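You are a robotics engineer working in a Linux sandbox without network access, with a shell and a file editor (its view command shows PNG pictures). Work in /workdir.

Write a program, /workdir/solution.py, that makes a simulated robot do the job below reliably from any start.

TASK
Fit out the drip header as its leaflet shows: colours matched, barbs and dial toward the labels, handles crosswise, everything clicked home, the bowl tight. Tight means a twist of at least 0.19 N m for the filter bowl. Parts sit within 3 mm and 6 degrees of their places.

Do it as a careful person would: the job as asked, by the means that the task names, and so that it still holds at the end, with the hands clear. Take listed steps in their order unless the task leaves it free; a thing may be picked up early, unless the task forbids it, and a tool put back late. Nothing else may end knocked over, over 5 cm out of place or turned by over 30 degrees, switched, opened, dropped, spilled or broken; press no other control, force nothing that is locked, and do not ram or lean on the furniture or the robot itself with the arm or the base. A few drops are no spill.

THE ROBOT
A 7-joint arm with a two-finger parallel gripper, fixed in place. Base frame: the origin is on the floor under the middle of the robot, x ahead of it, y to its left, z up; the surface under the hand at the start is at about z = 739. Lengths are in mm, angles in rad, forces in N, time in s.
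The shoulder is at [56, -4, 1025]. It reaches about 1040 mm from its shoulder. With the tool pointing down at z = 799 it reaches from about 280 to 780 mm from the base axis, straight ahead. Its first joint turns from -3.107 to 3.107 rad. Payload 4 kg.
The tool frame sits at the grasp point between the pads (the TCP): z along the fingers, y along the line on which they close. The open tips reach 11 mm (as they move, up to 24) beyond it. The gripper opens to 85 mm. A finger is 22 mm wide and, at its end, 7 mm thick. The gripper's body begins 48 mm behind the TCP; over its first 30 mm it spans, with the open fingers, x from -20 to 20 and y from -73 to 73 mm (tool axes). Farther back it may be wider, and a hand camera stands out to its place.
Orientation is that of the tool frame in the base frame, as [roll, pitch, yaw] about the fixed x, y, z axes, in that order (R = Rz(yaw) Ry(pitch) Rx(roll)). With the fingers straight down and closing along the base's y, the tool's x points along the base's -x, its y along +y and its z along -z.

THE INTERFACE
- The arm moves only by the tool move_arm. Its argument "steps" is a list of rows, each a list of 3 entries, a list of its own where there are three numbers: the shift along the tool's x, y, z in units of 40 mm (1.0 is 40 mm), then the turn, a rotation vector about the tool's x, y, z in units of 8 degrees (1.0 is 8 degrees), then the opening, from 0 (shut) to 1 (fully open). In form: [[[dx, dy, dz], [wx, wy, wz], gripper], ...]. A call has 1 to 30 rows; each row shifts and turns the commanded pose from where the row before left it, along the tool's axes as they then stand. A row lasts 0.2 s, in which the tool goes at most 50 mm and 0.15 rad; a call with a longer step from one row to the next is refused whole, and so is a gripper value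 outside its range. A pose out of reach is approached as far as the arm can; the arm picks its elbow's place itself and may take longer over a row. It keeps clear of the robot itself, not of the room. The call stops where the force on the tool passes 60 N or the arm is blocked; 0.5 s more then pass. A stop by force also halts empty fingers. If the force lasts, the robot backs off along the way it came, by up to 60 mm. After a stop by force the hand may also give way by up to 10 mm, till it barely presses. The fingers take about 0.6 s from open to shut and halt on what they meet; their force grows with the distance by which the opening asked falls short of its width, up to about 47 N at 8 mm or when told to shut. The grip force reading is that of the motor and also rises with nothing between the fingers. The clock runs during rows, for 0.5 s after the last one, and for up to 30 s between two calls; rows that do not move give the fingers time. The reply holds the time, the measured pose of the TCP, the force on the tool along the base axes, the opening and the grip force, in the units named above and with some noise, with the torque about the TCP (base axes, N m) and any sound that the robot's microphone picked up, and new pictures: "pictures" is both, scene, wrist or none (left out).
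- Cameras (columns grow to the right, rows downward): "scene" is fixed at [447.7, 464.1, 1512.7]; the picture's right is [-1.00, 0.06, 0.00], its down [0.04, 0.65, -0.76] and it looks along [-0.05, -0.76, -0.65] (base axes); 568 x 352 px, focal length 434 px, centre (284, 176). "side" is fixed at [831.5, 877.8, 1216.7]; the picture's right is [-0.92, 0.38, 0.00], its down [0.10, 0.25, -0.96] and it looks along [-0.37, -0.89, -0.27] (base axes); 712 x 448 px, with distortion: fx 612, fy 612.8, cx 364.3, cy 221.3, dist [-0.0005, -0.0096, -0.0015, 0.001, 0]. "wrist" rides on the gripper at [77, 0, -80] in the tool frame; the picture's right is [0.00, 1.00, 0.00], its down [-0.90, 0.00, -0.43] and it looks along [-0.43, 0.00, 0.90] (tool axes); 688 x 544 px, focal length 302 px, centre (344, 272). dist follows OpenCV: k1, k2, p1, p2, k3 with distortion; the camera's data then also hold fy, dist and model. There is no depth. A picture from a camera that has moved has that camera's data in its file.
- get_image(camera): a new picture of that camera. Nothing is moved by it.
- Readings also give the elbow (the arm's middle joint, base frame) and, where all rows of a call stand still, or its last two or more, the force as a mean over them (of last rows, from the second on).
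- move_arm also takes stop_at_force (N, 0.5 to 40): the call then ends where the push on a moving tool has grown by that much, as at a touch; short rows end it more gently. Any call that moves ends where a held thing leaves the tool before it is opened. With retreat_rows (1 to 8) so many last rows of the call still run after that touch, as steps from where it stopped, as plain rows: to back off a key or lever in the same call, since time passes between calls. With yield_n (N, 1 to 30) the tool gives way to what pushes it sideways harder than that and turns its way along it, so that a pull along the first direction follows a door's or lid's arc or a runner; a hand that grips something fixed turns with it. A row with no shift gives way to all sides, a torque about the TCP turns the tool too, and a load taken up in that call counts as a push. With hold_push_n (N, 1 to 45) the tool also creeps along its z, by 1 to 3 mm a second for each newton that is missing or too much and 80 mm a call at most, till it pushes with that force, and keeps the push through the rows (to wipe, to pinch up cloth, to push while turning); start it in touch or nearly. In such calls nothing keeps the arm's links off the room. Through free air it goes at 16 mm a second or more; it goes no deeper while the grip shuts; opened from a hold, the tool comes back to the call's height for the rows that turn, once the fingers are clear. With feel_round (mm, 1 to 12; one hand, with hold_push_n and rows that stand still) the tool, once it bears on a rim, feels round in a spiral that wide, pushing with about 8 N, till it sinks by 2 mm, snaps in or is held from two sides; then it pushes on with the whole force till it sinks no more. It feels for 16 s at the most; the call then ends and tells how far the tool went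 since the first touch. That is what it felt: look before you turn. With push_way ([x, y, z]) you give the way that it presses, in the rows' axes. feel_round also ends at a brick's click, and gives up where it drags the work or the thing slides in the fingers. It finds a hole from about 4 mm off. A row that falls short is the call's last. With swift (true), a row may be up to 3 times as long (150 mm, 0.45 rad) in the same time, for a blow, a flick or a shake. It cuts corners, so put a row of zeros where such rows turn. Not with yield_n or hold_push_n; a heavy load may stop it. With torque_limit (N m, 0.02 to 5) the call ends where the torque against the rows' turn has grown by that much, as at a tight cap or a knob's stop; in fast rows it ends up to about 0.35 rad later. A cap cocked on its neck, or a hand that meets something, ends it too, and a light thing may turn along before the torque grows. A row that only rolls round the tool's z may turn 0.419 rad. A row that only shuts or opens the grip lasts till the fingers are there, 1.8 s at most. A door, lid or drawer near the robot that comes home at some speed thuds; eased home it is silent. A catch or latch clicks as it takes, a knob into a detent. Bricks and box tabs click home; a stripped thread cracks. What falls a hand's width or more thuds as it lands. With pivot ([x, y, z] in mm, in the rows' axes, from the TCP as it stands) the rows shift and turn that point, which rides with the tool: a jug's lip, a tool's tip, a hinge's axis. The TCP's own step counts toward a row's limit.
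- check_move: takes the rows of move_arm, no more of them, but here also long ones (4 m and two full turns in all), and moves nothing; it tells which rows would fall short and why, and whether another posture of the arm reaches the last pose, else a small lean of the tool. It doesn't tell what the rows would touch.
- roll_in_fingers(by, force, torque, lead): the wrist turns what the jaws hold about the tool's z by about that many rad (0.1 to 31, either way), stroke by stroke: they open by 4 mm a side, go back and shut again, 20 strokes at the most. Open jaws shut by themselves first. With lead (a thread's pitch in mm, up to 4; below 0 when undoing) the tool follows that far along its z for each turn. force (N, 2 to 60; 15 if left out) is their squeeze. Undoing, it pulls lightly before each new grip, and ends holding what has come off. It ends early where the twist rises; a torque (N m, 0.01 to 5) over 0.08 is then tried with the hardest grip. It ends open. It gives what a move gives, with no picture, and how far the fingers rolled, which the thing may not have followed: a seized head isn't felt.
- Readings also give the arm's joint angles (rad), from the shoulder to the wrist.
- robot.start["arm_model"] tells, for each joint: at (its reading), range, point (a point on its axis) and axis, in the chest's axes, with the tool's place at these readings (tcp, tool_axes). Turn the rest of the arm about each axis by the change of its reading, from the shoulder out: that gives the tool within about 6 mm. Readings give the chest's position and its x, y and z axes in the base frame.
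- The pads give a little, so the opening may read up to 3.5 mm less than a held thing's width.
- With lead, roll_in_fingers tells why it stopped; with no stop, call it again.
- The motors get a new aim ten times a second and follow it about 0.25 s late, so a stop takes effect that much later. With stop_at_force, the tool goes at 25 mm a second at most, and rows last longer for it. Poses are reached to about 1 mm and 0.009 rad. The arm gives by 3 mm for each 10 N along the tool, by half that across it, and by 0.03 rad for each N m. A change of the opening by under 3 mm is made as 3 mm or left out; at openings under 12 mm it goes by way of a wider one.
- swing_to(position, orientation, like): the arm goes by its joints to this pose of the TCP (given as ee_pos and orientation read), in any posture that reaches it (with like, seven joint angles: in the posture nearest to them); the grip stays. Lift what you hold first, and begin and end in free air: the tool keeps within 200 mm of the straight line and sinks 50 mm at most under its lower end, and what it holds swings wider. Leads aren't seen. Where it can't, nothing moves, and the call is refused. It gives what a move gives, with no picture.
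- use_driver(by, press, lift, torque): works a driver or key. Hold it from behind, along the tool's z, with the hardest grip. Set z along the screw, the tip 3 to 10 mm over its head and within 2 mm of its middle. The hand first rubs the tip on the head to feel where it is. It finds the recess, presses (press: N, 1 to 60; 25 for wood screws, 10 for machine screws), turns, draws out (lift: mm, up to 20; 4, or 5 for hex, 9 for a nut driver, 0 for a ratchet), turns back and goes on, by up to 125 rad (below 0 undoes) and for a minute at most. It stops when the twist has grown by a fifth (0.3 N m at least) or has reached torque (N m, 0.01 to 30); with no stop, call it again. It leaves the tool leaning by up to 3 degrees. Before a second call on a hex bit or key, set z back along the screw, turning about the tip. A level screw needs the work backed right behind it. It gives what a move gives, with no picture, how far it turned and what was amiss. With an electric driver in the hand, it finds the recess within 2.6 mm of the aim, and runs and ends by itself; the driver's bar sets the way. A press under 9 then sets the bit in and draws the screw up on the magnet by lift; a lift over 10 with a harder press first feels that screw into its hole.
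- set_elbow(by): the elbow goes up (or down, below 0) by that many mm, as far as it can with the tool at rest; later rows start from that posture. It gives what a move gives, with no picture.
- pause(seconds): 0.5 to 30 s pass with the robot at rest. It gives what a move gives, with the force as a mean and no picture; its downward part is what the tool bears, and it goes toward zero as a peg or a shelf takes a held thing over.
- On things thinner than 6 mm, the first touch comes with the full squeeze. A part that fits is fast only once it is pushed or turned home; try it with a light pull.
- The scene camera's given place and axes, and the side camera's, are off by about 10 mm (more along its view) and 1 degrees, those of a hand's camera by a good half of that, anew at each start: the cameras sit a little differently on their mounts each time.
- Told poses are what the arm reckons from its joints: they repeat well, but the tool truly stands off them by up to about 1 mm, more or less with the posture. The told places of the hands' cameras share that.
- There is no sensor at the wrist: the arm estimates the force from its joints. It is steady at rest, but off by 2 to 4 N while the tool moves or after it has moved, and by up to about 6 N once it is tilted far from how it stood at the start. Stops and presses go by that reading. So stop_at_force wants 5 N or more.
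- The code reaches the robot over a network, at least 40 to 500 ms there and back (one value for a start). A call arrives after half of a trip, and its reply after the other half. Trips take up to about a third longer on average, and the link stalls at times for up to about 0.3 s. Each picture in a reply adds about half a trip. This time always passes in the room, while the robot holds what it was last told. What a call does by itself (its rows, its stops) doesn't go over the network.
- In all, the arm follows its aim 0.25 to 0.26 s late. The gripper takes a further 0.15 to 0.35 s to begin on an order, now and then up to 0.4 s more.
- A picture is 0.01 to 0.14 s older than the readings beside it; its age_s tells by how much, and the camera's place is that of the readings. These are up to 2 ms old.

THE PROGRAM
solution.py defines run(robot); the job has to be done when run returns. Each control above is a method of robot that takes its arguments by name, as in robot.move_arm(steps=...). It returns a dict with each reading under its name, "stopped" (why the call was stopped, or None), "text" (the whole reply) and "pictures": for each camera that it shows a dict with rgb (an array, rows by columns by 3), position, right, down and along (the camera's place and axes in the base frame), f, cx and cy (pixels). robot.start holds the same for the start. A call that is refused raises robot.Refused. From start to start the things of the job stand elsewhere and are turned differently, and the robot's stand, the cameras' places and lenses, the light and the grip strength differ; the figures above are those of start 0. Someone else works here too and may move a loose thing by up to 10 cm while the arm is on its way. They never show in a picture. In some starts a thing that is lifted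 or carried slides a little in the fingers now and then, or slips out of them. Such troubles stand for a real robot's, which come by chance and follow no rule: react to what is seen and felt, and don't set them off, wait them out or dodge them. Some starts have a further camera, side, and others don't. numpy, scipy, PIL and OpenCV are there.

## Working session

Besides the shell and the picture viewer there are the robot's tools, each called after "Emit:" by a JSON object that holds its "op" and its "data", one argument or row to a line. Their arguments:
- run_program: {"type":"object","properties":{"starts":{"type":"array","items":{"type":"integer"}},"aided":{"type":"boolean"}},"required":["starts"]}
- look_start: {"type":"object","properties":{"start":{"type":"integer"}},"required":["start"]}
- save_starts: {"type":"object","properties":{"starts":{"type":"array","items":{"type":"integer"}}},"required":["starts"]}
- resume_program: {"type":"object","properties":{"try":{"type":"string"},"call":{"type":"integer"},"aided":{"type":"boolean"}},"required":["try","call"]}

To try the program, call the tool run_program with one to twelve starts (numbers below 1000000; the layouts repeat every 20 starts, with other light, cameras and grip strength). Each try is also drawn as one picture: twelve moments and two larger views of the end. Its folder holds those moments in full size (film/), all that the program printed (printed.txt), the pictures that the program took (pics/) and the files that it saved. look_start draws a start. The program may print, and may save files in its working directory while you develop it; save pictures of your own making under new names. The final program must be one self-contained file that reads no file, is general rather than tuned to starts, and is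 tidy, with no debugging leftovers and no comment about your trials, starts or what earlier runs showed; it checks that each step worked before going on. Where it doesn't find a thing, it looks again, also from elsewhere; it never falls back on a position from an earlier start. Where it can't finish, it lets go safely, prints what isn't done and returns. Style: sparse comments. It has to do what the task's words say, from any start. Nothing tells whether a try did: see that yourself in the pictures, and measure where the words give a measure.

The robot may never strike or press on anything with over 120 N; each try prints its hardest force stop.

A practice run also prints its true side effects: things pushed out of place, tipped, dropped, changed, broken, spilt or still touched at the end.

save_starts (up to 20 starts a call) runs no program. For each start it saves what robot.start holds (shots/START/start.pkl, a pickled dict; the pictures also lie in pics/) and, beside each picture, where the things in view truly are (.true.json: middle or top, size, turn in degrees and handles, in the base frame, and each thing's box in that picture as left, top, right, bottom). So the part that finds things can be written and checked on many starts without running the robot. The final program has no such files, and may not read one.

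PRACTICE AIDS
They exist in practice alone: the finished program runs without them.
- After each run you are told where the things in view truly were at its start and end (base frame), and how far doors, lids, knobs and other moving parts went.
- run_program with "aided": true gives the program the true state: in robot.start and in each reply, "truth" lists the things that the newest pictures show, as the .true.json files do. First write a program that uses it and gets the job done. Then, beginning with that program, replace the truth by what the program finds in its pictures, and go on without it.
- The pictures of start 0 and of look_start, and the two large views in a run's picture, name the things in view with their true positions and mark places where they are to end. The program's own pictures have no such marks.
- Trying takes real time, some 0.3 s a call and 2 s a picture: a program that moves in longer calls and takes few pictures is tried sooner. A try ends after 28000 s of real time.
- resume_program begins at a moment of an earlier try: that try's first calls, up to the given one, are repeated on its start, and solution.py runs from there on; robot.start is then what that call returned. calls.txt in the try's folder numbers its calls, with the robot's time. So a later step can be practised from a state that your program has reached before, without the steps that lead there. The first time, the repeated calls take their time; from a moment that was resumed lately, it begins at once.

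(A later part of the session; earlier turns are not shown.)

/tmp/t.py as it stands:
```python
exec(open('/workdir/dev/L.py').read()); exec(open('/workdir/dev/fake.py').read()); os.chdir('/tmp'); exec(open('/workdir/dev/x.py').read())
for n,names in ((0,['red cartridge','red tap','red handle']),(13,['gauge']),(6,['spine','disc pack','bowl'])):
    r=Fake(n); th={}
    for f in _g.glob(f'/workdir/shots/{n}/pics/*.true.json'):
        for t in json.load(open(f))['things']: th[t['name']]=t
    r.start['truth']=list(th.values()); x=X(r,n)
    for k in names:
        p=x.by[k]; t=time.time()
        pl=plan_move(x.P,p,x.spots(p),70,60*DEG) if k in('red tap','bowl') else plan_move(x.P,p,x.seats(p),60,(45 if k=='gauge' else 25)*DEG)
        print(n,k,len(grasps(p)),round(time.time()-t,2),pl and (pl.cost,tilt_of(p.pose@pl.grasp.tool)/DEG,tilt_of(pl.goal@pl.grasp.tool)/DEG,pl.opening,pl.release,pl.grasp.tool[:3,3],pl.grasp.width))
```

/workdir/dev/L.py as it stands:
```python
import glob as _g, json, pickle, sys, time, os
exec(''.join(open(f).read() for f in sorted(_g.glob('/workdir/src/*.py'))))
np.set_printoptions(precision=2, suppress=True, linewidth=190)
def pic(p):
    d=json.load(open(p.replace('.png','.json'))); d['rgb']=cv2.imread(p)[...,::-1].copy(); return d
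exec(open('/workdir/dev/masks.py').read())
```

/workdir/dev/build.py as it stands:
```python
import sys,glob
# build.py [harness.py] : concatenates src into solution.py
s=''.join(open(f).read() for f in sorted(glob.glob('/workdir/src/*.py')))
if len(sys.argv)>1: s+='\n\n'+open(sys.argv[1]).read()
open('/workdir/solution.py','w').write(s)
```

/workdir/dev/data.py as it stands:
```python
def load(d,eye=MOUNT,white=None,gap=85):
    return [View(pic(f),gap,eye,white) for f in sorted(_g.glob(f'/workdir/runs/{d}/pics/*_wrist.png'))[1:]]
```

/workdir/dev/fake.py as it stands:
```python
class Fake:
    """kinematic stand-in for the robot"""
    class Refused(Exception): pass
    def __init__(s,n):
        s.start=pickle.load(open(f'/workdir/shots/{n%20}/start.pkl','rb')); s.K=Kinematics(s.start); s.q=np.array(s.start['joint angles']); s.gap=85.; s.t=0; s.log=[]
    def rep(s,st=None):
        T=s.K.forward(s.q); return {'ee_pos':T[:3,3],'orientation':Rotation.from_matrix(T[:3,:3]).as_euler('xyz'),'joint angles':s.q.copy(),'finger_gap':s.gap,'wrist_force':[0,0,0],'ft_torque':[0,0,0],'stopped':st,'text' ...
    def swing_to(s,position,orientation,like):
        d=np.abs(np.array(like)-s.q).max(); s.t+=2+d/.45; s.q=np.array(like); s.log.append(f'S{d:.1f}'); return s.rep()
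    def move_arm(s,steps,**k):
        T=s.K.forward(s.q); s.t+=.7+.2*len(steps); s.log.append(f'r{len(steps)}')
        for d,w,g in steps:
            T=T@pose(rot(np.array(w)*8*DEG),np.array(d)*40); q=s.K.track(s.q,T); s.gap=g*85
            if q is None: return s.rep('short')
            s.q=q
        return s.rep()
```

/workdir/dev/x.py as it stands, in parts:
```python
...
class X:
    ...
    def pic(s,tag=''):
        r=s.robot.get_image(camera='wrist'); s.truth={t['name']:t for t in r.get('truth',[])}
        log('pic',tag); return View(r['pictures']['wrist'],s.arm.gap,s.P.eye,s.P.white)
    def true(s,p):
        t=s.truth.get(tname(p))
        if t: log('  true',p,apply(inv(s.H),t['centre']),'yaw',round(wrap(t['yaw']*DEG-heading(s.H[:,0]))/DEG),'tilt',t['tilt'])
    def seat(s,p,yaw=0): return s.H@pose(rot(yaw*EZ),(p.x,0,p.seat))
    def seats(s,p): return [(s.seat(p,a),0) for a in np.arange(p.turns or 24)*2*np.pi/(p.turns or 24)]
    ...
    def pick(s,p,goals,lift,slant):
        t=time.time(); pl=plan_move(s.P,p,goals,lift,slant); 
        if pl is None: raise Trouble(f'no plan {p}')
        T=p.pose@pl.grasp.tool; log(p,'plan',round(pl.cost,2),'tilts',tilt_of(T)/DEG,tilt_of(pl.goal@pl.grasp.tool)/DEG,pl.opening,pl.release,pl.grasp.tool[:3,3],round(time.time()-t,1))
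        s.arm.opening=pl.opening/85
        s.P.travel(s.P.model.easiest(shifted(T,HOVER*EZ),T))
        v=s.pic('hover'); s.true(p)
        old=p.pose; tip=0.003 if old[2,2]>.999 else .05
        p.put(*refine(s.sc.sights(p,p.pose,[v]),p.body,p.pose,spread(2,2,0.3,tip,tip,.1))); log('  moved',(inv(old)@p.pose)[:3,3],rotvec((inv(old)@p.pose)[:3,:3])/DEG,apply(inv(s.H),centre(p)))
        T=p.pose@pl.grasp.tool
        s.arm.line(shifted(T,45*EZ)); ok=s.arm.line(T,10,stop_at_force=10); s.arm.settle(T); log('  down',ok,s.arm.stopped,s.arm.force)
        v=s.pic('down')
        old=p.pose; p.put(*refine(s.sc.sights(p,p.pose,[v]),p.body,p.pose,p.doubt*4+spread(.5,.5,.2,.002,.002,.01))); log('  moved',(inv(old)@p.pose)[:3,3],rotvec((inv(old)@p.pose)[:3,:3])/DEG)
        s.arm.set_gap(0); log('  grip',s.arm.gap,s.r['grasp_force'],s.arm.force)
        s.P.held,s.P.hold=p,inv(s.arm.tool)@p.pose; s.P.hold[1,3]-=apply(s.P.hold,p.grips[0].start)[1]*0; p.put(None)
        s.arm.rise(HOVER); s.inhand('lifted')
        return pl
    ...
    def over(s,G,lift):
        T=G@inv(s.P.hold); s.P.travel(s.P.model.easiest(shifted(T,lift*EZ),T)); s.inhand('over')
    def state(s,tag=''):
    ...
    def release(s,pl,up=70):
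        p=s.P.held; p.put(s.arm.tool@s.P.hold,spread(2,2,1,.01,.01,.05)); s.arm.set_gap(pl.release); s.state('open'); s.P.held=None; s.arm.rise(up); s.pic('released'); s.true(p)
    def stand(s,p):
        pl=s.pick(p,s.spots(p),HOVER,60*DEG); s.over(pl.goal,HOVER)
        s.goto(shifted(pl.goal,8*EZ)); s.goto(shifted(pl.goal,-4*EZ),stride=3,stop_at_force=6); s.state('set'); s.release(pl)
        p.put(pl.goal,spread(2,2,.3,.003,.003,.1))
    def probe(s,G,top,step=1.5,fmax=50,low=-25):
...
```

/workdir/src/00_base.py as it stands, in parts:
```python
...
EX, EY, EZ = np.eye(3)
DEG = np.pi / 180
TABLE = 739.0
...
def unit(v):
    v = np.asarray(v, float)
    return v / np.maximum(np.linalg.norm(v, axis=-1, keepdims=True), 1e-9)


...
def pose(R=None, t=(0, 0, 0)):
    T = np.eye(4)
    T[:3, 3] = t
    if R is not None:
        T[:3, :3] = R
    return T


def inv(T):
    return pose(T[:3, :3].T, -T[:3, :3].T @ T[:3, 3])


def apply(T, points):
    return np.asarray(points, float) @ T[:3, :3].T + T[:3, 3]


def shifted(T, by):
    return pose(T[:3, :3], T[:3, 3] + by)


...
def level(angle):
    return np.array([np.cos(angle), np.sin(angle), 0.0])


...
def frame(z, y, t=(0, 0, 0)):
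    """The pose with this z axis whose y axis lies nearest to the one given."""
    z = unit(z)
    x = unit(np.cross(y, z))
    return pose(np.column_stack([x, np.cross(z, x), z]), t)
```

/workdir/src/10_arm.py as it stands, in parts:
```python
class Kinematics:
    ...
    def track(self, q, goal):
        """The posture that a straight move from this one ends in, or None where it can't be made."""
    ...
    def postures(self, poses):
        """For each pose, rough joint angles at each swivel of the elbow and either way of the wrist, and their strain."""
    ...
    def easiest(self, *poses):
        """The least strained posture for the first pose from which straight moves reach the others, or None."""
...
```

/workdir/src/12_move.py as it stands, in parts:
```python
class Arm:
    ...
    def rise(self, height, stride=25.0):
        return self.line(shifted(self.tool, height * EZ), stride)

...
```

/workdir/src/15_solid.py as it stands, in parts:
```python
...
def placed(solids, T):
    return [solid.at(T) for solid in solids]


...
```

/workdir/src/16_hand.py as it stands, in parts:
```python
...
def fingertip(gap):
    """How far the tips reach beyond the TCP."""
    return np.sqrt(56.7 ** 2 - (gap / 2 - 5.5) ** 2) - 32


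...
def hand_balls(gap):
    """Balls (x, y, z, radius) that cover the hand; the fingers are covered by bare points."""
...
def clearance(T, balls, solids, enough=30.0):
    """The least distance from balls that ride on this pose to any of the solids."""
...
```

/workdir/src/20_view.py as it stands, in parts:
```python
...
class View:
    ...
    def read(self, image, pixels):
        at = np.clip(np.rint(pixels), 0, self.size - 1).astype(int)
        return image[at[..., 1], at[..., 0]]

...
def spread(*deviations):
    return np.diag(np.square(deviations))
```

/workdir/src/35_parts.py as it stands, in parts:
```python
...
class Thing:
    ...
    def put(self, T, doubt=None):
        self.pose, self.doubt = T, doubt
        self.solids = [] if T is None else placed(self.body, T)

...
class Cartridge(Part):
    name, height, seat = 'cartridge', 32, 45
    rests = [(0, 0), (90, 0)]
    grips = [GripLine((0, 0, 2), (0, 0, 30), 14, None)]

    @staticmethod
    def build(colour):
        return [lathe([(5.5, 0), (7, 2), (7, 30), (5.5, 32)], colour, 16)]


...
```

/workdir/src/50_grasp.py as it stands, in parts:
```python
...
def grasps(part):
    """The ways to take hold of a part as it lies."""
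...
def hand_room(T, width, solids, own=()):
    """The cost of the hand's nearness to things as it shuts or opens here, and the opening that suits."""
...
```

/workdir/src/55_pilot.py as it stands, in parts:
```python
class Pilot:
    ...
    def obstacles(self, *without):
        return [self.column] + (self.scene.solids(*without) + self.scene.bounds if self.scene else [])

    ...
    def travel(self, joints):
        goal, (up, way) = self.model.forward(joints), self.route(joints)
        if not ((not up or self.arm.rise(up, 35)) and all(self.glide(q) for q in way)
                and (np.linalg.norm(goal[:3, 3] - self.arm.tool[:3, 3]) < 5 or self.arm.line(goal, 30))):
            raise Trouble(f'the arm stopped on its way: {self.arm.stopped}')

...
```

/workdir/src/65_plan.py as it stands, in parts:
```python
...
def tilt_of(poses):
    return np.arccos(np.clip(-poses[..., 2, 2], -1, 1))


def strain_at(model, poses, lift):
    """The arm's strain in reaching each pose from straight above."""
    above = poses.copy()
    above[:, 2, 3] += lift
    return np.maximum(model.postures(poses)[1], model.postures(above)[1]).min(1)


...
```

```bash
cd /workdir && cat > /tmp/t2.py <<'EOF'
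exec(open('/tmp/t.py').read().split('for n,names')[0])
def mk(n):
    r=Fake(n); th={}
    for f in _g.glob(f'/workdir/shots/{n%20}/pics/*.true.json'):
        for t in json.load(open(f))['things']: th[t['name']]=t
    r.start['truth']=list(th.values()); return X(r,n)
if __name__=='__main__' and len(sys.argv)<2:
  for n,k in ((0,'red cartridge'),(0,'red tap'),(13,'gauge')):
    x=mk(n); p=x.by[k]; g=sorted(grasps(p),key=lambda g:g.cost+tilt_of(p.pose@g.tool))[::9][:60]; sol=x.P.obstacles(p)
    print(k,apply(inv(x.H),p.pose[:3,3]),p.pose[2,:3])
    for a in g[:12]:
        T=p.pose@a.tool; G=x.seat(p)@a.tool
        print('  ',round(tilt_of(T)/DEG),a.tool[:3,3],hand_room(T,a.width,sol),hand_room(T,a.width,sol,p.solids),strain_at(x.P.model,T[None],70),'|',round(tilt_of(G)/DEG),hand_room(G,a.width,sol),hand_room(G,a.width,sol,placed(p.body,x.seat(p))))
EOF
OMP_NUM_THREADS=1 python3 /tmp/t2.py
```

```text
red cartridge [504.85  26.44   1.19] [0. 0. 1.]
   0 [ 0.    0.   26.68] (np.float64(0.28469941149850636), 32) (np.float64(0.28469941149850636), 32) [0.] | 0 (inf, None) (inf, None)
   0 [ 0.    0.   26.68] (np.float64(0.7119287110033299), 22) (np.float64(0.7119287110033299), 22) [0.11] | 0 (inf, None) (inf, None)
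   0 [ 0.    0.   26.68] (np.float64(0.2848213043038165), 32) (np.float64(0.2848213043038165), 32) [0.08] | 0 (inf, None) (inf, None)
   0 [ 0.    0.   31.93] (np.float64(0.5033750213504733), 26) (np.float64(0.5033750213504733), 26) [0.41] | 0 (inf, None) (inf, None)
   0 [ 0.    0.   31.93] (np.float64(0.10006029238416625), 32) (np.float64(0.10006029238416625), 32) [0.03] | 0 (inf, None) (inf, None)
   0 [ 0.    0.   31.93] (0.0222222222222222, 32) (0.0222222222222222, 32) [0.01] | 0 (inf, None) (inf, None)
   15 [-0.92  3.42 26.15] (inf, None) (inf, None) [0.] | 15 (inf, None) (inf, None)
   15 [-2.5   2.5  26.15] (inf, None) (inf, None) [0.12] | 15 (inf, None) (inf, None)
   15 [ 3.42 -0.92 26.15] (inf, None) (inf, None) [0.02] | 15 (inf, None) (inf, None)
   15 [ 2.5  -2.5  26.15] (inf, None) (inf, None) [0.16] | 15 (inf, None) (inf, None)
   15 [-1.77 -3.07 26.15] (inf, None) (inf, None) [0.12] | 15 (inf, None) (inf, None)
   0 [ 0.    0.   37.62] (np.float64(0.5033660925252288), 26) (np.float64(0.5033660925252288), 26) [0.41] | 0 (inf, None) (inf, None)
red tap [ 241.55 -150.73   17.04] [ 0.96  0.27 -0.02]
   1 [20.74  5.74 17.  ] (0.0222222222222222, 52) (0.0222222222222222, 52) [0.02] | 90 (inf, None) (inf, None)
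   6 [17.7   4.9  14.58] (0.0222222222222222, 52) (0.0222222222222222, 52) [0.01] | 98 (inf, None) (inf, None)
   9 [14.83  4.1  19.03] (0.0222222222222222, 52) (0.0222222222222222, 52) [0.27] | 82 (inf, None) (inf, None)
   14 [17.24  4.77 12.21] (0.0222222222222222, 52) (0.0222222222222222, 52) [0.14] | 105 (inf, None) (inf, None)
   21 [16.49  4.56  9.91] (0.0222222222222222, 52) (0.0222222222222222, 52) [0.01] | 112 (inf, None) (inf, None)
   21 [13.82  3.82 16.06] (0.0222222222222222, 52) (0.0222222222222222, 52) [0.01] | 112 (inf, None) (inf, None)
   24 [13.82  3.82 22.94] (inf, None) (inf, None) [0.49] | 68 (np.float64(0.8557560414727448), 52) (inf, None)
   16 [20.04  5.54 22.57] (0.0222222222222222, 52) (0.0222222222222222, 52) [0.35] | 75 (inf, None) (inf, None)
   24 [11.15  3.08 16.29] (inf, None) (inf, None) [0.48] | 68 (inf, None) (inf, None)
   31 [10.45  2.89 23.26] (inf, None) (inf, None) [0.61] | 60 (inf, None) (inf, None)
   29 [12.96  3.58  3.74] (np.float64(0.023908302280662597), 52) (np.float64(0.023908302280662597), 52) [0.17] | 120 (inf, None) (inf, None)
   31 [10.45  2.89 28.26] (inf, None) (inf, None) [0.63] | 60 (np.float64(0.36630357551226594), 52) (inf, None)
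gauge [ 137.62 -236.02   10.37] [0.   1.   0.02]
   1 [ 0.   11.09 47.5 ] (inf, None) (inf, None) [0.] | 90 (inf, None) (inf, None)
   14 [ 0.   10.71 50.37] (inf, None) (inf, None) [0.2] | 75 (inf, None) (inf, None)
   16 [ 0.    5.21 44.63] (inf, None) (inf, None) [1.05] | 105 (inf, None) (inf, None)
   14 [ 0.   13.61 51.15] (np.float64(0.6273971311258173), 63) (np.float64(0.6273971311258173), 63) [0.2] | 75 (inf, None) (inf, None)
   14 [ 0.   -0.29 50.37] (inf, None) (inf, None) [0.] | 75 (inf, None) (inf, None)
   16 [ 0.   -0.29 44.63] (inf, None) (inf, None) [1.03] | 105 (inf, None) (inf, None)
   14 [ 0.   16.21 50.37] (0.0222222222222222, 63) (0.0222222222222222, 63) [0.] | 75 (inf, None) (inf, None)
   22 [ 0.   10.29 54.04] (inf, None) (inf, None) [0.2] | 68 (inf, None) (inf, None)
   23 [ 0.   10.29 40.96] (inf, None) (inf, None) [inf] | 112 (inf, None) (inf, None)
   16 [ 0.   16.51 43.08] (0.0222222222222222, 63) (0.0222222222222222, 63) [1.12] | 105 (inf, None) (inf, None)
   1 [ 0.   22.09 47.5 ] (0.0222222222222222, 63) (0.0222222222222222, 63) [0.] | 90 (inf, None) (inf, None)
   23 [ 0.   15.75 43.26] (np.float64(0.1009214577873217), 63) (np.float64(0.1009214577873217), 63) [inf] | 112 (inf, None) (inf, None)
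```

```bash
cd /workdir && cat > src/50_grasp.py <<'EOF'


# The tool's pose in the part's frame, the width between the pads, and how far it is from being a firm hold.
Grasp = collections.namedtuple('Grasp', 'tool width cost')
PLAYS = (18, 12, 8)


def backed(T, by):
    return T @ pose(t=(0, 0, -by))


def holds_on(line, closing, way_in, middle):
    """The grasps on a grip line from one direction."""
    points, R, tip = np.linspace(line.start, line.end, 65), frame(way_in, closing)[:3, :3], fingertip(line.width)
    length = np.linalg.norm(points[-1] - points[0])
    slant = abs((points[-1] - points[0]) @ way_in) / length
    anchors = points[np.linspace(0, 64, min(int(length / 4) + 1, 11) if slant > 0.3 else 3).astype(int)]
    depths = np.array((0,) if slant > 0.99 else (-2, 2, 6, 11))
    spots = (anchors[:, None] - way_in * (tip - depths)[:, None]).reshape(-1, 3)
    local = (points - spots[:, None]) @ R
    touch = (np.abs(local[..., 0]) < 11.2) & (local[..., 2] < tip + 0.1) & (local[..., 2] > tip - 37)
    count = np.maximum(touch.sum(1), 1)
    aside, lever = (local[..., 0] * touch).sum(1) / count, np.linalg.norm(touch @ points / count[:, None] - middle, axis=1)
    contact = count * length / 65
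    costs = 12 / contact + (aside / 8) ** 2 + (lever / 60) ** 2
    return [Grasp(pose(R, spots[k]), line.width, costs[k]) for k in np.flatnonzero(contact > 7)]


def grasps(part):
    """The ways to take hold of a part as it lies."""
    up, found = part.pose[2, :3], []
    upright = abs(up[2]) > 0.95
    for line in part.grips:
        ways = line.ways or ([level(k * np.pi / 12) for k in range(12)] if upright else [unit(np.cross(EZ, up))])
        for closing in [sign * way for way in ways for sign in (-1, 1) if abs(way @ up) < 0.45]:
            for lean in np.arange(-180, 180, 15 if upright else 7.5) * DEG:
                way_in = np.cross(closing, EZ) * np.sin(lean) - EZ * np.cos(lean)
                if way_in @ up < -0.4:
                    found += holds_on(line, closing, way_in, part.middle)
    return found


def lowest(poses, balls):
    return (poses[..., 2, :3] @ balls[:, :3].T + poses[..., 2, 3:] - balls[:, 3]).min(-1)


def over_table(poses, width):
    return np.minimum(lowest(poses, hand_balls(width)), lowest(poses, hand_balls(width + 12))) - TABLE


def hand_room(T, width, solids):
    """The cost of the hand's nearness to things as it shuts or opens here, and the opening that suits."""
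    best = (np.inf, None)
    shut = min(clearance(T, hand_balls(width), solids, 10), 3 * over_table(T, width))
    for play in PLAYS if shut > 1 else ():
        balls = hand_balls(width + play)
        room = min(shut, clearance(T, balls, solids, 10), clearance(backed(T, 15), balls, solids, 10))
        if room > 1.0:
            best = min(best, (4 / room - 0.4 + 4 / play - 0.2, width + play), key=lambda option: option[0])
        if room >= shut:
            break
    return best


def slips_on(grasp, part):
    """Whether the open fingers get to this grasp without touching the part."""
    return all(clearance(backed(grasp.tool, by), hand_balls(grasp.width + play), part.body, 3) > least
               for by, play, least in ((0, 8, 2), (0, 0, -0.7), (12, 8, 2), (25, 8, 2)))
EOF
cat > src/65_plan.py <<'EOF'


HOVER = 75.0
Plan = collections.namedtuple('Plan', 'cost grasp opening goal release')


def tilt_of(poses):
    return np.arccos(np.clip(-poses[..., 2, 2], -1, 1))


def ways_out(T, lift):
    """A pose of the tool, the one straight above it, and the one behind it."""
    return T, pose(t=lift * EZ) @ T, backed(T, HOVER)


def strain_at(model, poses, lift):
    return np.max([model.postures(T)[1] for T in ways_out(poses, lift)], 0).min(1)


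def plan_move(pilot, part, goals, lift, slant):
    """The best grasp that takes a part from where it is to one of the goals, or None.

    The goals are (pose, cost) pairs that share one tilt; the hand should lean less than the slant there.
    """
    model, solids, options = pilot.model, pilot.obstacles(part), grasps(part)
    poses, extras = np.array([T for T, _ in goals]), np.array([cost for _, cost in goals])
    tools = np.array([grasp.tool for grasp in options])
    picks, leans = part.pose @ tools, tilt_of(poses[0] @ tools)
    costs = [grasp.cost for grasp in options] + 0.5 * (tilt_of(picks) / (50 * DEG)) ** 4 + (leans / slant) ** 2
    usable = [k for k, grasp in enumerate(options) if leans[k] < 1.6 * slant
              and over_table(np.array([picks[k], poses[0] @ tools[k]]), grasp.width).min() > 1.2]
    if not usable:
        return None
    costs = costs[usable] + strain_at(model, picks[usable], HOVER)
    best, rooms = Plan(np.inf, None, None, None, None), {}
    for order in np.argsort(costs):
        grasp, pick, cost = options[usable[order]], picks[usable[order]], costs[order]
        if cost + 0.15 >= best.cost or len(rooms) > 2500:
            break
        tight, opening = hand_room(pick, grasp.width, solids)
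        if cost + tight + 0.15 >= best.cost or not slips_on(grasp, part) or model.easiest(*ways_out(pick, HOVER)) is None:
            continue
        places = poses @ grasp.tool
        totals = cost + tight + extras + strain_at(model, places, lift)
        for j in np.argsort(totals)[:24]:
            if totals[j] + 0.1 >= best.cost:
                break
            key = (grasp.width, *places[j].round(1).flat)
            tight, release = rooms[key] = rooms.get(key) or hand_room(places[j], grasp.width, solids)
            if totals[j] + tight < best.cost and model.easiest(*ways_out(places[j], lift)) is not None:
                best = Plan(totals[j] + tight, grasp, opening, poses[j], release)
    return best if best.grasp else None
EOF
sed -i "s/name, height, seat = 'cartridge', 32, 45/name, height, seat = 'cartridge', 32, 54/" src/35_parts.py
python3 - <<'EOF'
s=open('/workdir/dev/x.py').read()
s=s.replace("s.P.travel(s.P.model.easiest(shifted(T,HOVER*EZ),T))","s.P.travel(s.P.model.track(s.P.model.easiest(*ways_out(T,HOVER)),backed(T,HOVER)))")
s=s.replace("s.arm.line(shifted(T,45*EZ)); ok","s.arm.line(backed(T,45)); ok")
s=s.replace("s.P.travel(s.P.model.easiest(shifted(T,lift*EZ),T))","s.P.travel(s.P.model.track(s.P.model.easiest(*ways_out(T,lift)),shifted(T,lift*EZ)))")
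s=s.replace("s.arm.rise(up); s.pic('released')","s.arm.line(backed(s.arm.tool,up)); s.pic('released')")
open('/workdir/dev/x.py','w').write(s)
EOF
OMP_NUM_THREADS=1 python3 /tmp/t.py
```

```text
0 red cartridge 5376 5.15 (np.float64(2.554609520863377), np.float64(0.005112426180874553), np.float64(8.537736462515939e-07), 32, 32, array([ 0.  ,  0.  , 46.37]), 14)
0 red tap 906 0.11 (np.float64(4.685317235513186), np.float64(23.597285752264227), np.float64(67.5), 52, 52, array([19.16,  5.3 , 25.24]), 34)
0 red handle 500 0.03 (np.float64(1.0262912144381735), np.float64(0.006230337417009244), np.float64(0.0), 34, 34, array([ 0.  ,  0.  , 28.89]), 16)
13 gauge 576 0.36 None
6 spine 8160 0.33 (np.float64(0.36540982134385763), np.float64(0.0), np.float64(0.0), 33, 33, array([ 0. ,  0. , 53.6]), 15)
6 disc pack 8064 0.3 (np.float64(0.367794249647787), np.float64(0.04046862561845407), np.float64(0.0), 54, 54, array([ 0.  ,  0.  , 35.93]), 36)
6 bowl 1156 0.56 (np.float64(2.261009363633244), np.float64(38.94020666805475), np.float64(52.49999999999999), 68, 68, array([-0.23,  8.12, 62.8 ]), 50)
```

```bash
cd /workdir && cat > /tmp/t3.py <<'EOF'
sys_argv=1
exec(open('/tmp/t2.py').read().split("if __name__")[0])
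for n,k in ((0,'red tap'),(13,'gauge')):
    x=mk(n); p=x.by[k]; sol=x.P.obstacles(p); g=[a for a in grasps(p) if abs(tilt_of(x.seat(p)@a.tool)/DEG-45)<4 and over_table(p.pose@a.tool,a.width)>1.2]; g.sort(key=lambda a:a.cost)
    for a in g[:10]:
        T=p.pose@a.tool; G=x.seat(p)@a.tool
        print('  ',round(tilt_of(T)/DEG),a.tool[:3,3],round(a.cost,2),np.array(hand_room(T,a.width,sol),float),slips_on(a,p),strain_at(x.P.model,T[None],70),'|',np.array(hand_room(G,a.width,sol),float),strain_at(x.P.model,G[None],70), [round(clearance(backed(a.tool,by),hand_balls(a.width+pl),p.body,3),1) for by,pl in ((0,8),(0,0),(12,8),(25,8))])
EOF
OMP_NUM_THREADS=1 python3 /tmp/t3.py
```

```text
   46 [11.94  3.3  25.39] 0.59 [inf nan] True [0.63] | [inf nan] [0.04] [3, np.float64(0.1), 3, 3]
   46 [11.94  3.3  25.39] 0.59 [inf nan] True [0.58] | [inf nan] [0.14] [3, np.float64(0.1), 3, 3]
   46 [11.94  3.3  29.39] 0.6 [inf nan] True [0.63] | [ 0.54 46.  ] [0.04] [3, np.float64(0.1), 3, 3]
   46 [11.94  3.3  29.39] 0.6 [inf nan] True [0.57] | [ 0.43 52.  ] [0.14] [3, np.float64(0.1), 3, 3]
   46 [11.94  3.3  33.39] 0.61 [inf nan] True [0.62] | [ 0.37 52.  ] [0.04] [3, np.float64(0.2), 3, 3]
   46 [11.94  3.3  33.39] 0.61 [inf nan] True [0.56] | [ 0.37 52.  ] [0.14] [3, np.float64(0.2), 3, 3]
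   46 [11.94  3.3  21.39] 0.62 [inf nan] True [0.63] | [inf nan] [0.04] [3, np.float64(0.1), 3, 3]
   46 [11.94  3.3  21.39] 0.62 [inf nan] True [0.58] | [inf nan] [0.14] [3, np.float64(0.1), 3, 3]
   46 [11.94  3.3  37.39] 0.73 [inf nan] False [0.62] | [ 0.37 52.  ] [0.04] [np.float64(1.4), np.float64(0.2), np.float64(1.5), 3]
   46 [11.94  3.3  37.39] 0.73 [inf nan] False [0.56] | [ 0.37 52.  ] [0.14] [np.float64(1.4), np.float64(0.2), np.float64(1.5), 3]
   44 [ 0.   13.44 58.88] 0.68 [ 0.34 63.  ] True [0.01] | [ 0.02 63.  ] [inf] [3, np.float64(0.2), 3, 3]
   44 [ 0.   13.44 58.88] 0.68 [ 0.34 63.  ] True [0.37] | [ 0.02 63.  ] [inf] [3, np.float64(0.2), 3, 3]
   44 [ 0.   14.37 55.34] 0.84 [ 0.11 63.  ] True [0.] | [ 0.02 63.  ] [inf] [3, np.float64(-0.0), 3, 3]
   44 [ 0.   14.37 55.34] 0.84 [ 0.11 63.  ] True [0.36] | [ 0.02 63.  ] [inf] [3, np.float64(-0.0), 3, 3]
   44 [ 0.   17.91 58.88] 0.95 [ 0.02 63.  ] True [0.02] | [ 0.02 63.  ] [inf] [3, np.float64(0.2), 3, 3]
   44 [ 0.   17.91 58.88] 0.95 [ 0.02 63.  ] True [0.37] | [ 0.02 63.  ] [inf] [3, np.float64(0.2), 3, 3]
   44 [ 0.   16.27 61.71] 1.1 [ 0.02 63.  ] True [0.02] | [ 0.02 63.  ] [inf] [3, np.float64(0.0), 3, 3]
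   44 [ 0.   16.27 61.71] 1.1 [ 0.02 63.  ] True [0.37] | [ 0.02 63.  ] [inf] [3, np.float64(0.0), 3, 3]
   44 [ 0.   18.84 55.34] 1.24 [ 0.02 63.  ] True [0.01] | [ 0.02 63.  ] [inf] [3, np.float64(-0.0), 3, 3]
   44 [ 0.   18.84 55.34] 1.24 [ 0.02 63.  ] True [0.36] | [ 0.02 63.  ] [inf] [3, np.float64(-0.0), 3, 3]
```

```bash
cd /workdir && cat > dev/h_x1.py <<'EOF'
exec(open('/workdir/dev/x.py').read())
def run(robot):
    x=X(robot); by=x.by
    def fit(p,top,lift,slant=25,goals=None,**k):
        pl=x.pick(p,goals or x.seats(p),lift,slant*DEG); x.over(pl.goal,lift); x.probe(pl.goal,top,**k); F=x.arm.tool@x.P.hold; x.release(pl); p.put(F,spread(1,1,1,.02,.02,.1))
    if x.n==0:
        fit(by['red cartridge'],23,60,step=1.5)
    if x.n==5:
        x.stand(by['green tap']); fit(by['green tap'],20,50)
        fit(by['green handle'],14,45)
    if x.n==13:
        g=by['gauge']; fit(g,19,50,slant=45,goals=[(x.seat(g,a*np.pi/6),0) for a in range(12)],fmax=5)
        fit(g,19,50)
    if x.n==6:
        fit(by['spine'],18,45)
        fit(by['disc pack'],84,100,step=4)
    if x.n==14:
        fit(by['spine'],18,45)
EOF
python3 dev/build.py dev/h_x1.py; cat > /tmp/t3.py <<'EOF'
exec(open('/tmp/t2.py').read().split("if __name__")[0])
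for n,names in ((5,['green tap','green handle']),(13,['gauge']),(14,['spine'])):
    x=mk(n)
    for k in names:
        p=x.by[k]; t=time.time()
        pl=plan_move(x.P,p,x.spots(p),70,60*DEG) if 'tap' in k else plan_move(x.P,p,[(x.seat(p,a*np.pi/6),0) for a in range(12)],60,(45 if k=='gauge' else 25)*DEG)
        print(n,k,len(grasps(p)),round(time.time()-t,2),pl and (pl.cost,tilt_of(p.pose@pl.grasp.tool)/DEG,tilt_of(pl.goal@pl.grasp.tool)/DEG,pl.opening,pl.release,pl.grasp.tool[:3,3],pl.grasp.width))
EOF
OMP_NUM_THREADS=1 python3 /tmp/t3.py
```

```text
5 green tap 846 0.61 (np.float64(3.124190801444681), np.float64(37.60578336661374), np.float64(52.5), 52, 52, array([13.41,  3.66, 27.67]), 34)
5 green handle 500 0.06 (np.float64(0.9840791819938637), np.float64(0.002049696447885543), np.float64(0.0), 34, 34, array([ 0.  ,  0.  , 28.89]), 16)
13 gauge 576 0.07 (np.float64(2.4051132513995013), np.float64(44.040035173454555), np.float64(45.00000000000001), 63, 63, array([ 0.  , 14.37, 55.34]), 45)
14 spine 8160 0.4 (np.float64(0.36568598756744053), np.float64(0.0), np.float64(8.537736462515939e-07), 33, 33, array([ 0. ,  0. , 53.6]), 15)
```

Emit:
{"op": "run_program", "data": {
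  "starts": [0,5,6,13],
  "aided": true
}}

```text
start 0: the program ran to its end; ended at 73 s after 53 calls; force stops 0; side effects: none; picture: runs/006_start0/film.png
truly, at the start (base frame, mm): filter disc pack middle [336.0, -152.0, 771.0], turned -140.0 degrees; red flow cartridge middle [237.0, -597.0, 755.0], turned 155.0 degrees; green flow cartridge middle [241.0, -787.0, 755.0], turned 57.0 degrees; yellow flow cartridge middle [282.0, -332.0, 755.0], turned -163.0 degrees; blue flow cartridge middle [405.0, -573.0, 755.0], turned -20.0 degrees; filter spine middle [717.0, 3.0, 791.0], turned -135.0 degrees; filter bowl middle [632.0, -289.0, 766.0], turned 62.0 degrees; pressure gauge middle [369.0, -170.0, 773.0], turned -34.0 degrees; red line tap middle [294.0, -254.0, 753.0], turned 168.0 degrees; red tap handle middle [210.0, -639.0, 747.0], turned -101.0 degrees; green line tap middle [26.0, -664.0, 753.0], turned -163.0 degrees; green tap handle middle [494.0, -480.0, 747.0], turned 39.0 degrees; yellow line tap middle [280.0, -679.0, 753.0], turned -49.0 degrees; yellow tap handle middle [345.0, -543.0, 747.0], turned 140.0 degrees; blue line tap middle [129.0, -375.0, 753.0], turned 146.0 degrees; blue tap handle middle [378.0, -617.0, 747.0], turned -102.0 degrees
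truly, at the end (base frame, mm): filter disc pack middle [336.0, -152.0, 771.0], turned -140.0 degrees; red flow cartridge middle [482.0, -315.0, 813.0], turned -145.0 degrees; green flow cartridge middle [241.0, -787.0, 755.0], turned 57.0 degrees; yellow flow cartridge middle [282.0, -332.0, 755.0], turned -163.0 degrees; blue flow cartridge middle [405.0, -573.0, 755.0], turned -20.0 degrees; filter spine middle [717.0, 3.0, 791.0], turned -135.0 degrees; filter bowl middle [632.0, -289.0, 766.0], turned 62.0 degrees; pressure gauge middle [369.0, -170.0, 773.0], turned -34.0 degrees; red line tap middle [294.0, -254.0, 753.0], turned 168.0 degrees; red tap handle middle [210.0, -639.0, 747.0], turned -101.0 degrees; green line tap middle [26.0, -664.0, 753.0], turned -163.0 degrees; green tap handle middle [494.0, -480.0, 747.0], turned 39.0 degrees; yellow line tap middle [280.0, -679.0, 753.0], turned -49.0 degrees; yellow tap handle middle [345.0, -543.0, 747.0], turned 140.0 degrees; blue line tap middle [129.0, -375.0, 753.0], turned 146.0 degrees; blue tap handle middle [378.0, -617.0, 747.0], turned -102.0 degrees

start 5: the program crashed; ended at 15 s after 12 calls; force stops 0; side effects: dh tap green is still touched; picture: runs/006_start5/film.png
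truly, at the start (base frame, mm): filter disc pack middle [775.0, -174.0, 771.0], turned 132.0 degrees; red flow cartridge middle [308.0, -485.0, 755.0], turned 103.0 degrees; green flow cartridge middle [153.0, -649.0, 755.0], turned -151.0 degrees; yellow flow cartridge middle [85.0, -509.0, 755.0], turned -113.0 degrees; blue flow cartridge middle [211.0, -242.0, 755.0], turned 64.0 degrees; filter spine middle [739.0, -102.0, 791.0], turned -133.0 degrees; filter bowl middle [632.0, -314.0, 766.0], turned 105.0 degrees; pressure gauge middle [503.0, -56.0, 750.0], turned -61.0 degrees; red line tap middle [423.0, -470.0, 757.0], turned -57.0 degrees; red tap handle middle [301.0, -630.0, 747.0], turned -1.0 degrees; green line tap middle [417.0, -651.0, 753.0], turned -107.0 degrees; green tap handle middle [213.0, -617.0, 747.0], turned -97.0 degrees; yellow line tap middle [256.0, -330.0, 753.0], turned 47.0 degrees; yellow tap handle middle [337.0, -799.0, 747.0], turned -29.0 degrees; blue line tap middle [361.0, -555.0, 753.0], turned -107.0 degrees; blue tap handle middle [161.0, -359.0, 747.0], turned -159.0 degrees
truly, at the end (base frame, mm): filter disc pack middle [775.0, -174.0, 771.0], turned 132.0 degrees; red flow cartridge middle [308.0, -485.0, 755.0], turned 103.0 degrees; green flow cartridge middle [153.0, -649.0, 755.0], turned -151.0 degrees; yellow flow cartridge middle [85.0, -509.0, 755.0], turned -113.0 degrees; blue flow cartridge middle [211.0, -242.0, 755.0], turned 64.0 degrees; filter spine middle [739.0, -102.0, 791.0], turned -133.0 degrees; filter bowl middle [632.0, -314.0, 766.0], turned 105.0 degrees; pressure gauge middle [503.0, -56.0, 750.0], turned -61.0 degrees; red line tap middle [423.0, -470.0, 757.0], turned -57.0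 degrees; red tap handle middle [301.0, -630.0, 747.0], turned -1.0 degrees; green line tap middle [417.0, -651.0, 828.0], turned -106.0 degrees; green tap handle middle [213.0, -617.0, 747.0], turned -97.0 degrees; yellow line tap middle [256.0, -330.0, 753.0], turned 47.0 degrees; yellow tap handle middle [337.0, -799.0, 747.0], turned -29.0 degrees; blue line tap middle [361.0, -555.0, 753.0], turned -107.0 degrees; blue tap handle middle [161.0, -359.0, 747.0], turned -159.0 degrees
Traceback (most recent call last):
  File "solution.py", line 188, in call
    self.note(getattr(self.robot, name)(**arguments))
              ~~~~~~~~~~~~~~~~~~~~~~~~~^^^^^^^^^^^^^
Refused: it found no way there; nothing moved

The above exception was the direct cause of the following exception:

Traceback (most recent call last):
  File "solution.py", line 1294, in run
    x.stand(by['green tap']); fit(by['green tap'],20,50)
    ~~~~~~~^^^^^^^^^^^^^^^^^
  File "<string>", line 74, in stand
  File "<string>", line 64, in over
  File "solution.py", line 1162, in travel
    if not ((not up or self.arm.rise(up, 35)) and all(self.glide(q) for q in way)
                                                  ~~~^^^^^^^^^^^^^^^^^^^^^^^^^^^^
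  File "solution.py", line 1162, in <genexpr>
    if not ((not up or self.arm.rise(up, 35)) and all(self.glide(q) for q in way)
                                                      ~~~~~~~~~~^^^
  File "solution.py", line 1158, in glide
    return self.arm.swing(joints)
           ~~~~~~~~~~~~~~^^^^^^^^
  File "solution.py", line 228, in swing
    self.call('swing_to', position=T[:3, 3].tolist(), like=joints.tolist(),
    ~~~~~~~~~^^^^^^^^^^^^^^^^^^^^^^^^^^^^^^^^^^^^^^^^^^^^^^^^^^^^^^^^^^^^^^
  File "solution.py", line 190, in call
    raise Trouble(f'the robot refused a move: {refusal}') from refusal
<run_path>.Trouble: the robot refused a move: it found no way there; nothing moved

start 6: the program ran to its end; ended at 119 s after 97 calls; force stops 0; side effects: none; picture: runs/006_start6/film.png
truly, at the start (base frame, mm): filter disc pack middle [289.0, 307.0, 771.0], turned 59.0 degrees; red flow cartridge middle [680.0, -309.0, 755.0], turned 98.0 degrees; green flow cartridge middle [760.0, -327.0, 755.0], turned 15.0 degrees; yellow flow cartridge middle [477.0, -526.0, 755.0], turned 172.0 degrees; blue flow cartridge middle [589.0, -44.0, 755.0], turned -4.0 degrees; filter spine middle [482.0, 379.0, 791.0], turned -103.0 degrees; filter bowl middle [698.0, 256.0, 766.0], turned -112.0 degrees; pressure gauge middle [537.0, 476.0, 750.0], turned 69.0 degrees; red line tap middle [579.0, -167.0, 757.0], turned 0.0 degrees; red tap handle middle [653.0, -180.0, 747.0], turned -110.0 degrees; green line tap middle [572.0, -286.0, 753.0], turned 155.0 degrees; green tap handle middle [656.0, -19.0, 747.0], turned 159.0 degrees; yellow line tap middle [400.0, -52.0, 758.0], turned -140.0 degrees; yellow tap handle middle [597.0, -92.0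, 747.0], turned 94.0 degrees; blue line tap middle [368.0, -458.0, 753.0], turned 46.0 degrees; blue tap handle middle [569.0, -422.0, 747.0], turned -142.0 degrees
truly, at the end (base frame, mm): filter disc pack middle [514.0, 200.0, 841.0], turned 24.0 degrees; red flow cartridge middle [680.0, -309.0, 755.0], turned 98.0 degrees; green flow cartridge middle [760.0, -327.0, 755.0], turned 15.0 degrees; yellow flow cartridge middle [477.0, -526.0, 755.0], turned 172.0 degrees; blue flow cartridge middle [589.0, -44.0, 755.0], turned -4.0 degrees; filter spine middle [513.0, 200.0, 843.0], turned -117.0 degrees; filter bowl middle [698.0, 256.0, 766.0], turned -112.0 degrees; pressure gauge middle [537.0, 476.0, 750.0], turned 69.0 degrees; red line tap middle [579.0, -167.0, 757.0], turned 0.0 degrees; red tap handle middle [653.0, -180.0, 747.0], turned -110.0 degrees; green line tap middle [572.0, -286.0, 753.0], turned 155.0 degrees; green tap handle middle [656.0, -19.0, 747.0], turned 159.0 degrees; yellow line tap middle [400.0, -52.0, 758.0], turned -140.0 degrees; yellow tap handle middle [597.0, -92.0, 747.0], turned 94.0 degrees; blue line tap middle [368.0, -458.0, 753.0], turned 46.0 degrees; blue tap handle middle [569.0, -422.0, 747.0], turned -142.0 degrees

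start 13: the program ran to its end; ended at 116 s after 74 calls; force stops 0; side effects: none; picture: runs/006_start13/film.png
truly, at the start (base frame, mm): filter disc pack middle [554.0, 534.0, 771.0], turned -42.0 degrees; red flow cartridge middle [310.0, -98.0, 755.0], turned -140.0 degrees; green flow cartridge middle [627.0, -221.0, 755.0], turned 1.0 degrees; yellow flow cartridge middle [701.0, -307.0, 755.0], turned 146.0 degrees; blue flow cartridge middle [564.0, -188.0, 755.0], turned -159.0 degrees; filter spine middle [436.0, 501.0, 791.0], turned -120.0 degrees; filter bowl middle [658.0, 243.0, 766.0], turned 52.0 degrees; pressure gauge middle [349.0, 190.0, 750.0], turned 142.0 degrees; red line tap middle [795.0, -156.0, 753.0], turned 143.0 degrees; red tap handle middle [755.0, -276.0, 747.0], turned 84.0 degrees; green line tap middle [604.0, -307.0, 753.0], turned 179.0 degrees; green tap handle middle [330.0, -300.0, 747.0], turned -84.0 degrees; yellow line tap middle [444.0, 37.0, 753.0], turned -158.0 degrees; yellow tap handle middle [355.0, -51.0, 747.0], turned 5.0 degrees; blue line tap middle [634.0, 68.0, 756.0], turned -42.0 degrees; blue tap handle middle [638.0, 151.0, 747.0], turned 94.0 degrees
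truly, at the end (base frame, mm): filter disc pack middle [554.0, 534.0, 771.0], turned -42.0 degrees; red flow cartridge middle [310.0, -98.0, 755.0], turned -140.0 degrees; green flow cartridge middle [627.0, -221.0, 755.0], turned 1.0 degrees; yellow flow cartridge middle [701.0, -307.0, 755.0], turned 146.0 degrees; blue flow cartridge middle [564.0, -188.0, 755.0], turned -159.0 degrees; filter spine middle [436.0, 501.0, 791.0], turned -120.0 degrees; filter bowl middle [658.0, 243.0, 766.0], turned 52.0 degrees; pressure gauge middle [563.0, 232.0, 832.0], turned -90.0 degrees; red line tap middle [795.0, -156.0, 753.0], turned 143.0 degrees; red tap handle middle [755.0, -276.0, 747.0], turned 84.0 degrees; green line tap middle [604.0, -307.0, 753.0], turned 179.0 degrees; green tap handle middle [330.0, -300.0, 747.0], turned -84.0 degrees; yellow line tap middle [444.0, 37.0, 753.0], turned -158.0 degrees; yellow tap handle middle [355.0, -51.0, 747.0], turned 5.0 degrees; blue line tap middle [634.0, 68.0, 756.0], turned -42.0 degrees; blue tap handle middle [638.0, 151.0, 747.0], turned 94.0 degrees
```

```bash
cd /workdir; cut -c1-260 runs/006_start0/log.txt; echo; cut -c1-260 runs/006_start5/log.txt; tail -3 runs/006_start5/calls.txt | cut -c1-400
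```

```text
red cartridge plan 2.55 tilts 0.005112426180874553 8.537736462515939e-07 32 32 [ 0.    0.   46.37] 7.5
pic hover
  true red cartridge [504.82  27.16  17.18] yaw -70 tilt 0
  moved [ 0.8  -0.38 -0.01] [0.01 0.02 0.49] [504.56  27.28  17.18]
  down True None [-0.4 -0.6  0.7]
pic down
  moved [ 0.26 -0.48 -0.22] [-0.05 -0.12 -1.52]
  grip 14.0 47.4 [-0.7 -0.7  0.8]
pic lifted
  true red cartridge [503.4   27.16  92.18] yaw -71 tilt 0
  hold change (tool) [ 0.69 -0.21  0.42] [ 0.44  0.11 -0.38] gap 14.0 est [504.    28.06  91.53] sd [0.28 0.81 1.27 0.03 0.02 0.05]
pic over
  true red cartridge [132.18  -0.59 130.18] yaw -10 tilt 1
  hold change (tool) [ 0.08 -0.14  0.04] [-0.76  0.03 -0.09] gap 14.0 est [131.84  -0.04 129.89] sd [0.88 0.41 1.13 0.02 0.02 0.06]
  start t30.4 [131.87  -0.16  76.7 ] [  -0.04    0.08 -165.03] F [0.92 0.35 2.  ] M [ 0.06 -0.08 -0.12] gap 14.0 mean force: [-0.47, -0.89, 1.95]
  z21.5 t31.6 [132.45  -0.49  75.6 ] [  -0.02   -0.01 -165.03] F [0.78 0.5  2.1 ] M [-0.12  0.16 -0.11] gap 14.0 mean force: [-0.25, -0.88, 1.96]
  z20.0 t32.9 [132.45  -0.49  73.7 ] [  -0.02   -0.01 -165.03] F [0.42 0.85 2.3 ] M [-0.03  0.01 -0.01] gap 14.0 mean force: [0.27, -0.88, 2.21]
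  z18.5 t34.3 [132.45  -0.35  72.5 ] [  -0.02   -0.01 -165.03] F [0.35 1.06 2.6 ] M [ 0.01  0.08 -0.09] gap 14.0 mean force: [0.49, -1.05, 2.54]
  z17.0 t35.5 [132.34   0.28  71.5 ] [  -0.06    0.24 -165.03] F [-0.28  2.4   3.5 ] M [-0.16  0.11  0.2 ] gap 14.0 mean force: [1.53, -1.29, 3.31]
  z15.5 t36.8 [132.36   0.19  71.5 ] [  -0.04    0.08 -165.03] F [-0.    0.99  6.3 ] M [-0.21  0.09  0.2 ] gap 14.0 mean force: [0.72, -0.71, 6.23]
  z14.0 t38.0 [132.08   0.33  69.9 ] [  -0.04    0.08 -165.03] F [-0.    2.26  5.1 ] M [-0.21  0.25 -0.06] gap 14.0 mean force: [1.47, -1.53, 5.18]
  z12.5 t39.2 [131.74   0.54  68.9 ] [   0.24    0.04 -164.51] F [-0.21  1.06  7.3 ] M [-0.13  0.11 -0.11] gap 14.0 mean force: [1.18, -0.74, 7.11]
  z11.0 t40.5 [131.74   0.54  68.6 ] [   0.13    0.19 -164.51] F [-0.71  1.7   8.6 ] M [-0.13  0.08 -0.11] gap 14.0 mean force: [1.77, -0.64, 8.5]
  z9.5 t41.7 [132.23   0.19  67.6 ] [   0.13    0.19 -164.51] F [-0.99  1.27  8.3 ] M [-0.13 -0.05 -0.17] gap 14.0 mean force: [1.57, -0.18, 8.32]
  z8.0 t42.9 [132.09   0.33  66.6 ] [   0.13    0.19 -164.51] F [-0.71  0.85  9.4 ] M [-0.12 -0.13 -0.08] gap 14.0 mean force: [1.16, -0.12, 9.25]
  z6.5 t44.2 [132.09   0.47  66.2 ] [   0.13    0.19 -164.51] F [-0.57  0.28 11.1 ] M [-0.13 -0.13 -0.08] gap 14.0 mean force: [0.59, 0.24, 11.09]
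  z5.0 t45.4 [132.34   0.74  64.7 ] [   0.2     0.28 -164.45] F [-0.35 -0.21 11.2 ] M [-0.21 -0.    0.  ] gap 14.0 mean force: [0.1, 0.52, 11.17]
  z3.5 t46.6 [132.48   0.74  64.2 ] [   0.2     0.28 -164.45] F [-0.78 -0.92 12.8 ] M [-0.3  -0.09  0.  ] gap 14.0 mean force: [-0.12, 1.18, 12.78]
  z2.0 t47.9 [132.21   0.84  62.3 ] [   0.36    0.31 -164.45] F [-0.    0.14 12.2 ] M [-0.13 -0.01  0.04] gap 14.0 mean force: [0.02, -0.07, 12.28]
  z0.5 t49.1 [132.07   0.84  60.7 ] [   0.36    0.31 -164.45] F [ 0.14  0.42 12.4 ] M [-0.15  0.01  0.02] gap 14.0 mean force: [0.17, -0.33, 12.37]
  z-1.0 t50.3 [132.29   1.05  59.1 ] [   0.36    0.31 -164.45] F [ 0.21  0.5  12.6 ] M [-0.23 -0.17  0.07] gap 14.0 mean force: [0.13, -0.41, 12.61]
  z-2.5 t51.5 [132.12   1.1   58.6 ] [   0.2     0.28 -164.45] F [ 0.5  -0.35 14.  ] M [-0.17 -0.1   0.23] gap 14.0 mean force: [-0.62, -0.04, 13.97]
  z-4.0 t52.8 [132.12   1.1   58.6 ] [   0.2     0.28 -164.45] F [ 0.64 -1.34 16.8 ] M [-0.19 -0.09  0.23] gap 14.0 mean force: [-1.37, 0.47, 16.56]
  z-5.5 t54.0 [132.19   1.17  58.6 ] [   0.2     0.28 -164.45] F [ 0.78 -1.91 18.5 ] M [-0.23 -0.08  0.24] gap 14.0 mean force: [-1.88, 0.82, 18.5]
  z-7.0 t55.2 [132.17   1.26  58.6 ] [   0.17    0.45 -164.45] F [ 0.99 -2.97 22.  ] M [-0.28 -0.08  0.24] gap 14.0 mean force: [-2.72, 1.39, 21.66]
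  z-8.5 t56.5 [132.17   1.26  58.6 ] [   0.17    0.45 -164.45] F [ 1.06 -3.61 23.6 ] M [-0.26 -0.08  0.24] gap 14.0 mean force: [-3.3, 1.83, 23.68]
  z-10.0 t57.7 [132.24   1.33  58.6 ] [   0.17    0.45 -164.45] F [ 1.2  -4.88 27.1 ] M [-0.28 -0.1   0.24] gap 14.0 mean force: [-4.16, 2.52, 26.74]
  z-11.5 t58.9 [132.21   1.42  58.6 ] [   0.14    0.61 -164.45] F [ 1.28 -5.51 28.7 ] M [-0.3  -0.11  0.24] gap 14.0 mean force: [-4.77, 2.98, 28.78]
  z-13.0 t60.1 [132.3    1.45  58.5 ] [   0.31    0.64 -164.45] F [ 1.35 -6.01 30.4 ] M [-0.3  -0.11  0.25] gap 14.0 mean force: [-5.23, 3.34, 30.43]
  z-14.5 t61.4 [132.3    1.59  57.8 ] [   0.31    0.64 -164.34] F [ 1.28 -6.65 32.6 ] M [-0.25 -0.18  0.14] gap 14.0 mean force: [-5.61, 3.85, 32.52]
  z-16.0 t62.6 [132.07   1.7   55.8 ] [   0.29    0.72 -164.34] F [ 0.64 -5.44 32.1 ] M [-0.16 -0.16  0.2 ] gap 14.0 mean force: [-4.91, 3.53, 32.48]
  z-17.5 t63.9 [132.02   2.3   54.8 ] [   0.46    0.74 -164.39] F [ 0.71 -5.94 32.6 ] M [-0.03 -0.17  0.14] gap 14.0 mean force: [-4.7, 3.7, 32.67]
  z-19.0 t65.1 [131.88   2.55  52.5 ] [   0.1     0.85 -164.4 ] F [ 1.35 -5.3  32.3 ] M [-0.13  0.08 -0.07] gap 14.0 mean force: [-4.69, 2.78, 32.25]
  z-20.5 t66.3 [131.83   2.71  51.6 ] [   0.12    0.77 -164.4 ] F [ 1.06 -5.16 32.6 ] M [-0.17 -0.03  0.05] gap 14.0 mean force: [-4.52, 2.91, 32.56]
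  z-22.0 t67.5 [131.66   3.09  50.4 ] [   0.24    1.05 -164.39] F [ 1.35 -3.61 32.5 ] M [-0.24  0.04  0.18] gap 14.0 mean force: [-3.52, 1.78, 32.62]
  z-23.5 t68.8 [131.72   3.2   49.51] [   0.08    1.02 -164.39] F [ 1.13 -3.96 32.6 ] M [-0.19  0.06  0.04] gap 14.0 mean force: [-3.58, 1.97, 32.72]
  z-25.0 t70.1 [131.68   3.14  49.4 ] [  -0.01    0.92 -164.45] F [ 1.35 -4.31 34.4 ] M [-0.36  0.18 -0.02] gap 14.0 mean force: [-4.3, 2.32, 34.44]
pic probed
  true red cartridge [132.18   0.82  75.18] yaw -10 tilt 0
  open t71.8 [131.18   3.49  49.1 ] [  -0.01    0.92 -164.39] F [ 0.28 -0.28  1.7 ] M [ 0.02 -0.13 -0.09] gap 32.5 mean force: [-0.44, -0.01, 1.93]
pic released
  true red cartridge [132.18   0.82  75.18] yaw -10 tilt 0

green tap plan 3.12 tilts 37.60578336661374 52.5 52 52 [13.41  3.66 27.67] 1.0
pic hover
  true green tap [416.17 192.15  14.29] yaw 28 tilt 90
  moved [-0.16 -0.13 -0.32] [ 0.14  0.37 -0.41] [415.78 192.41  14.15]
  down True None [0.2 1.7 0.5]
pic down
  moved [-0.18 -0.67 -0.8 ] [-0.45 -0.32  0.03]
  grip 32.8 38.9 [-0.5  1.5  1. ]
pic lifted
  true green tap [416.17 192.15  88.29] yaw 29 tilt 90
  hold change (tool) [-0.15 -0.22  0.22] [-0.21 -0.38 -0.18] gap 32.8 est [415.47 193.09  88.22] sd [0.44 0.36 0.25 0.   0.01 0.01]
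9 13.3 s move_arm
10 14.8 s move_arm
11 15.0 s get_image
```

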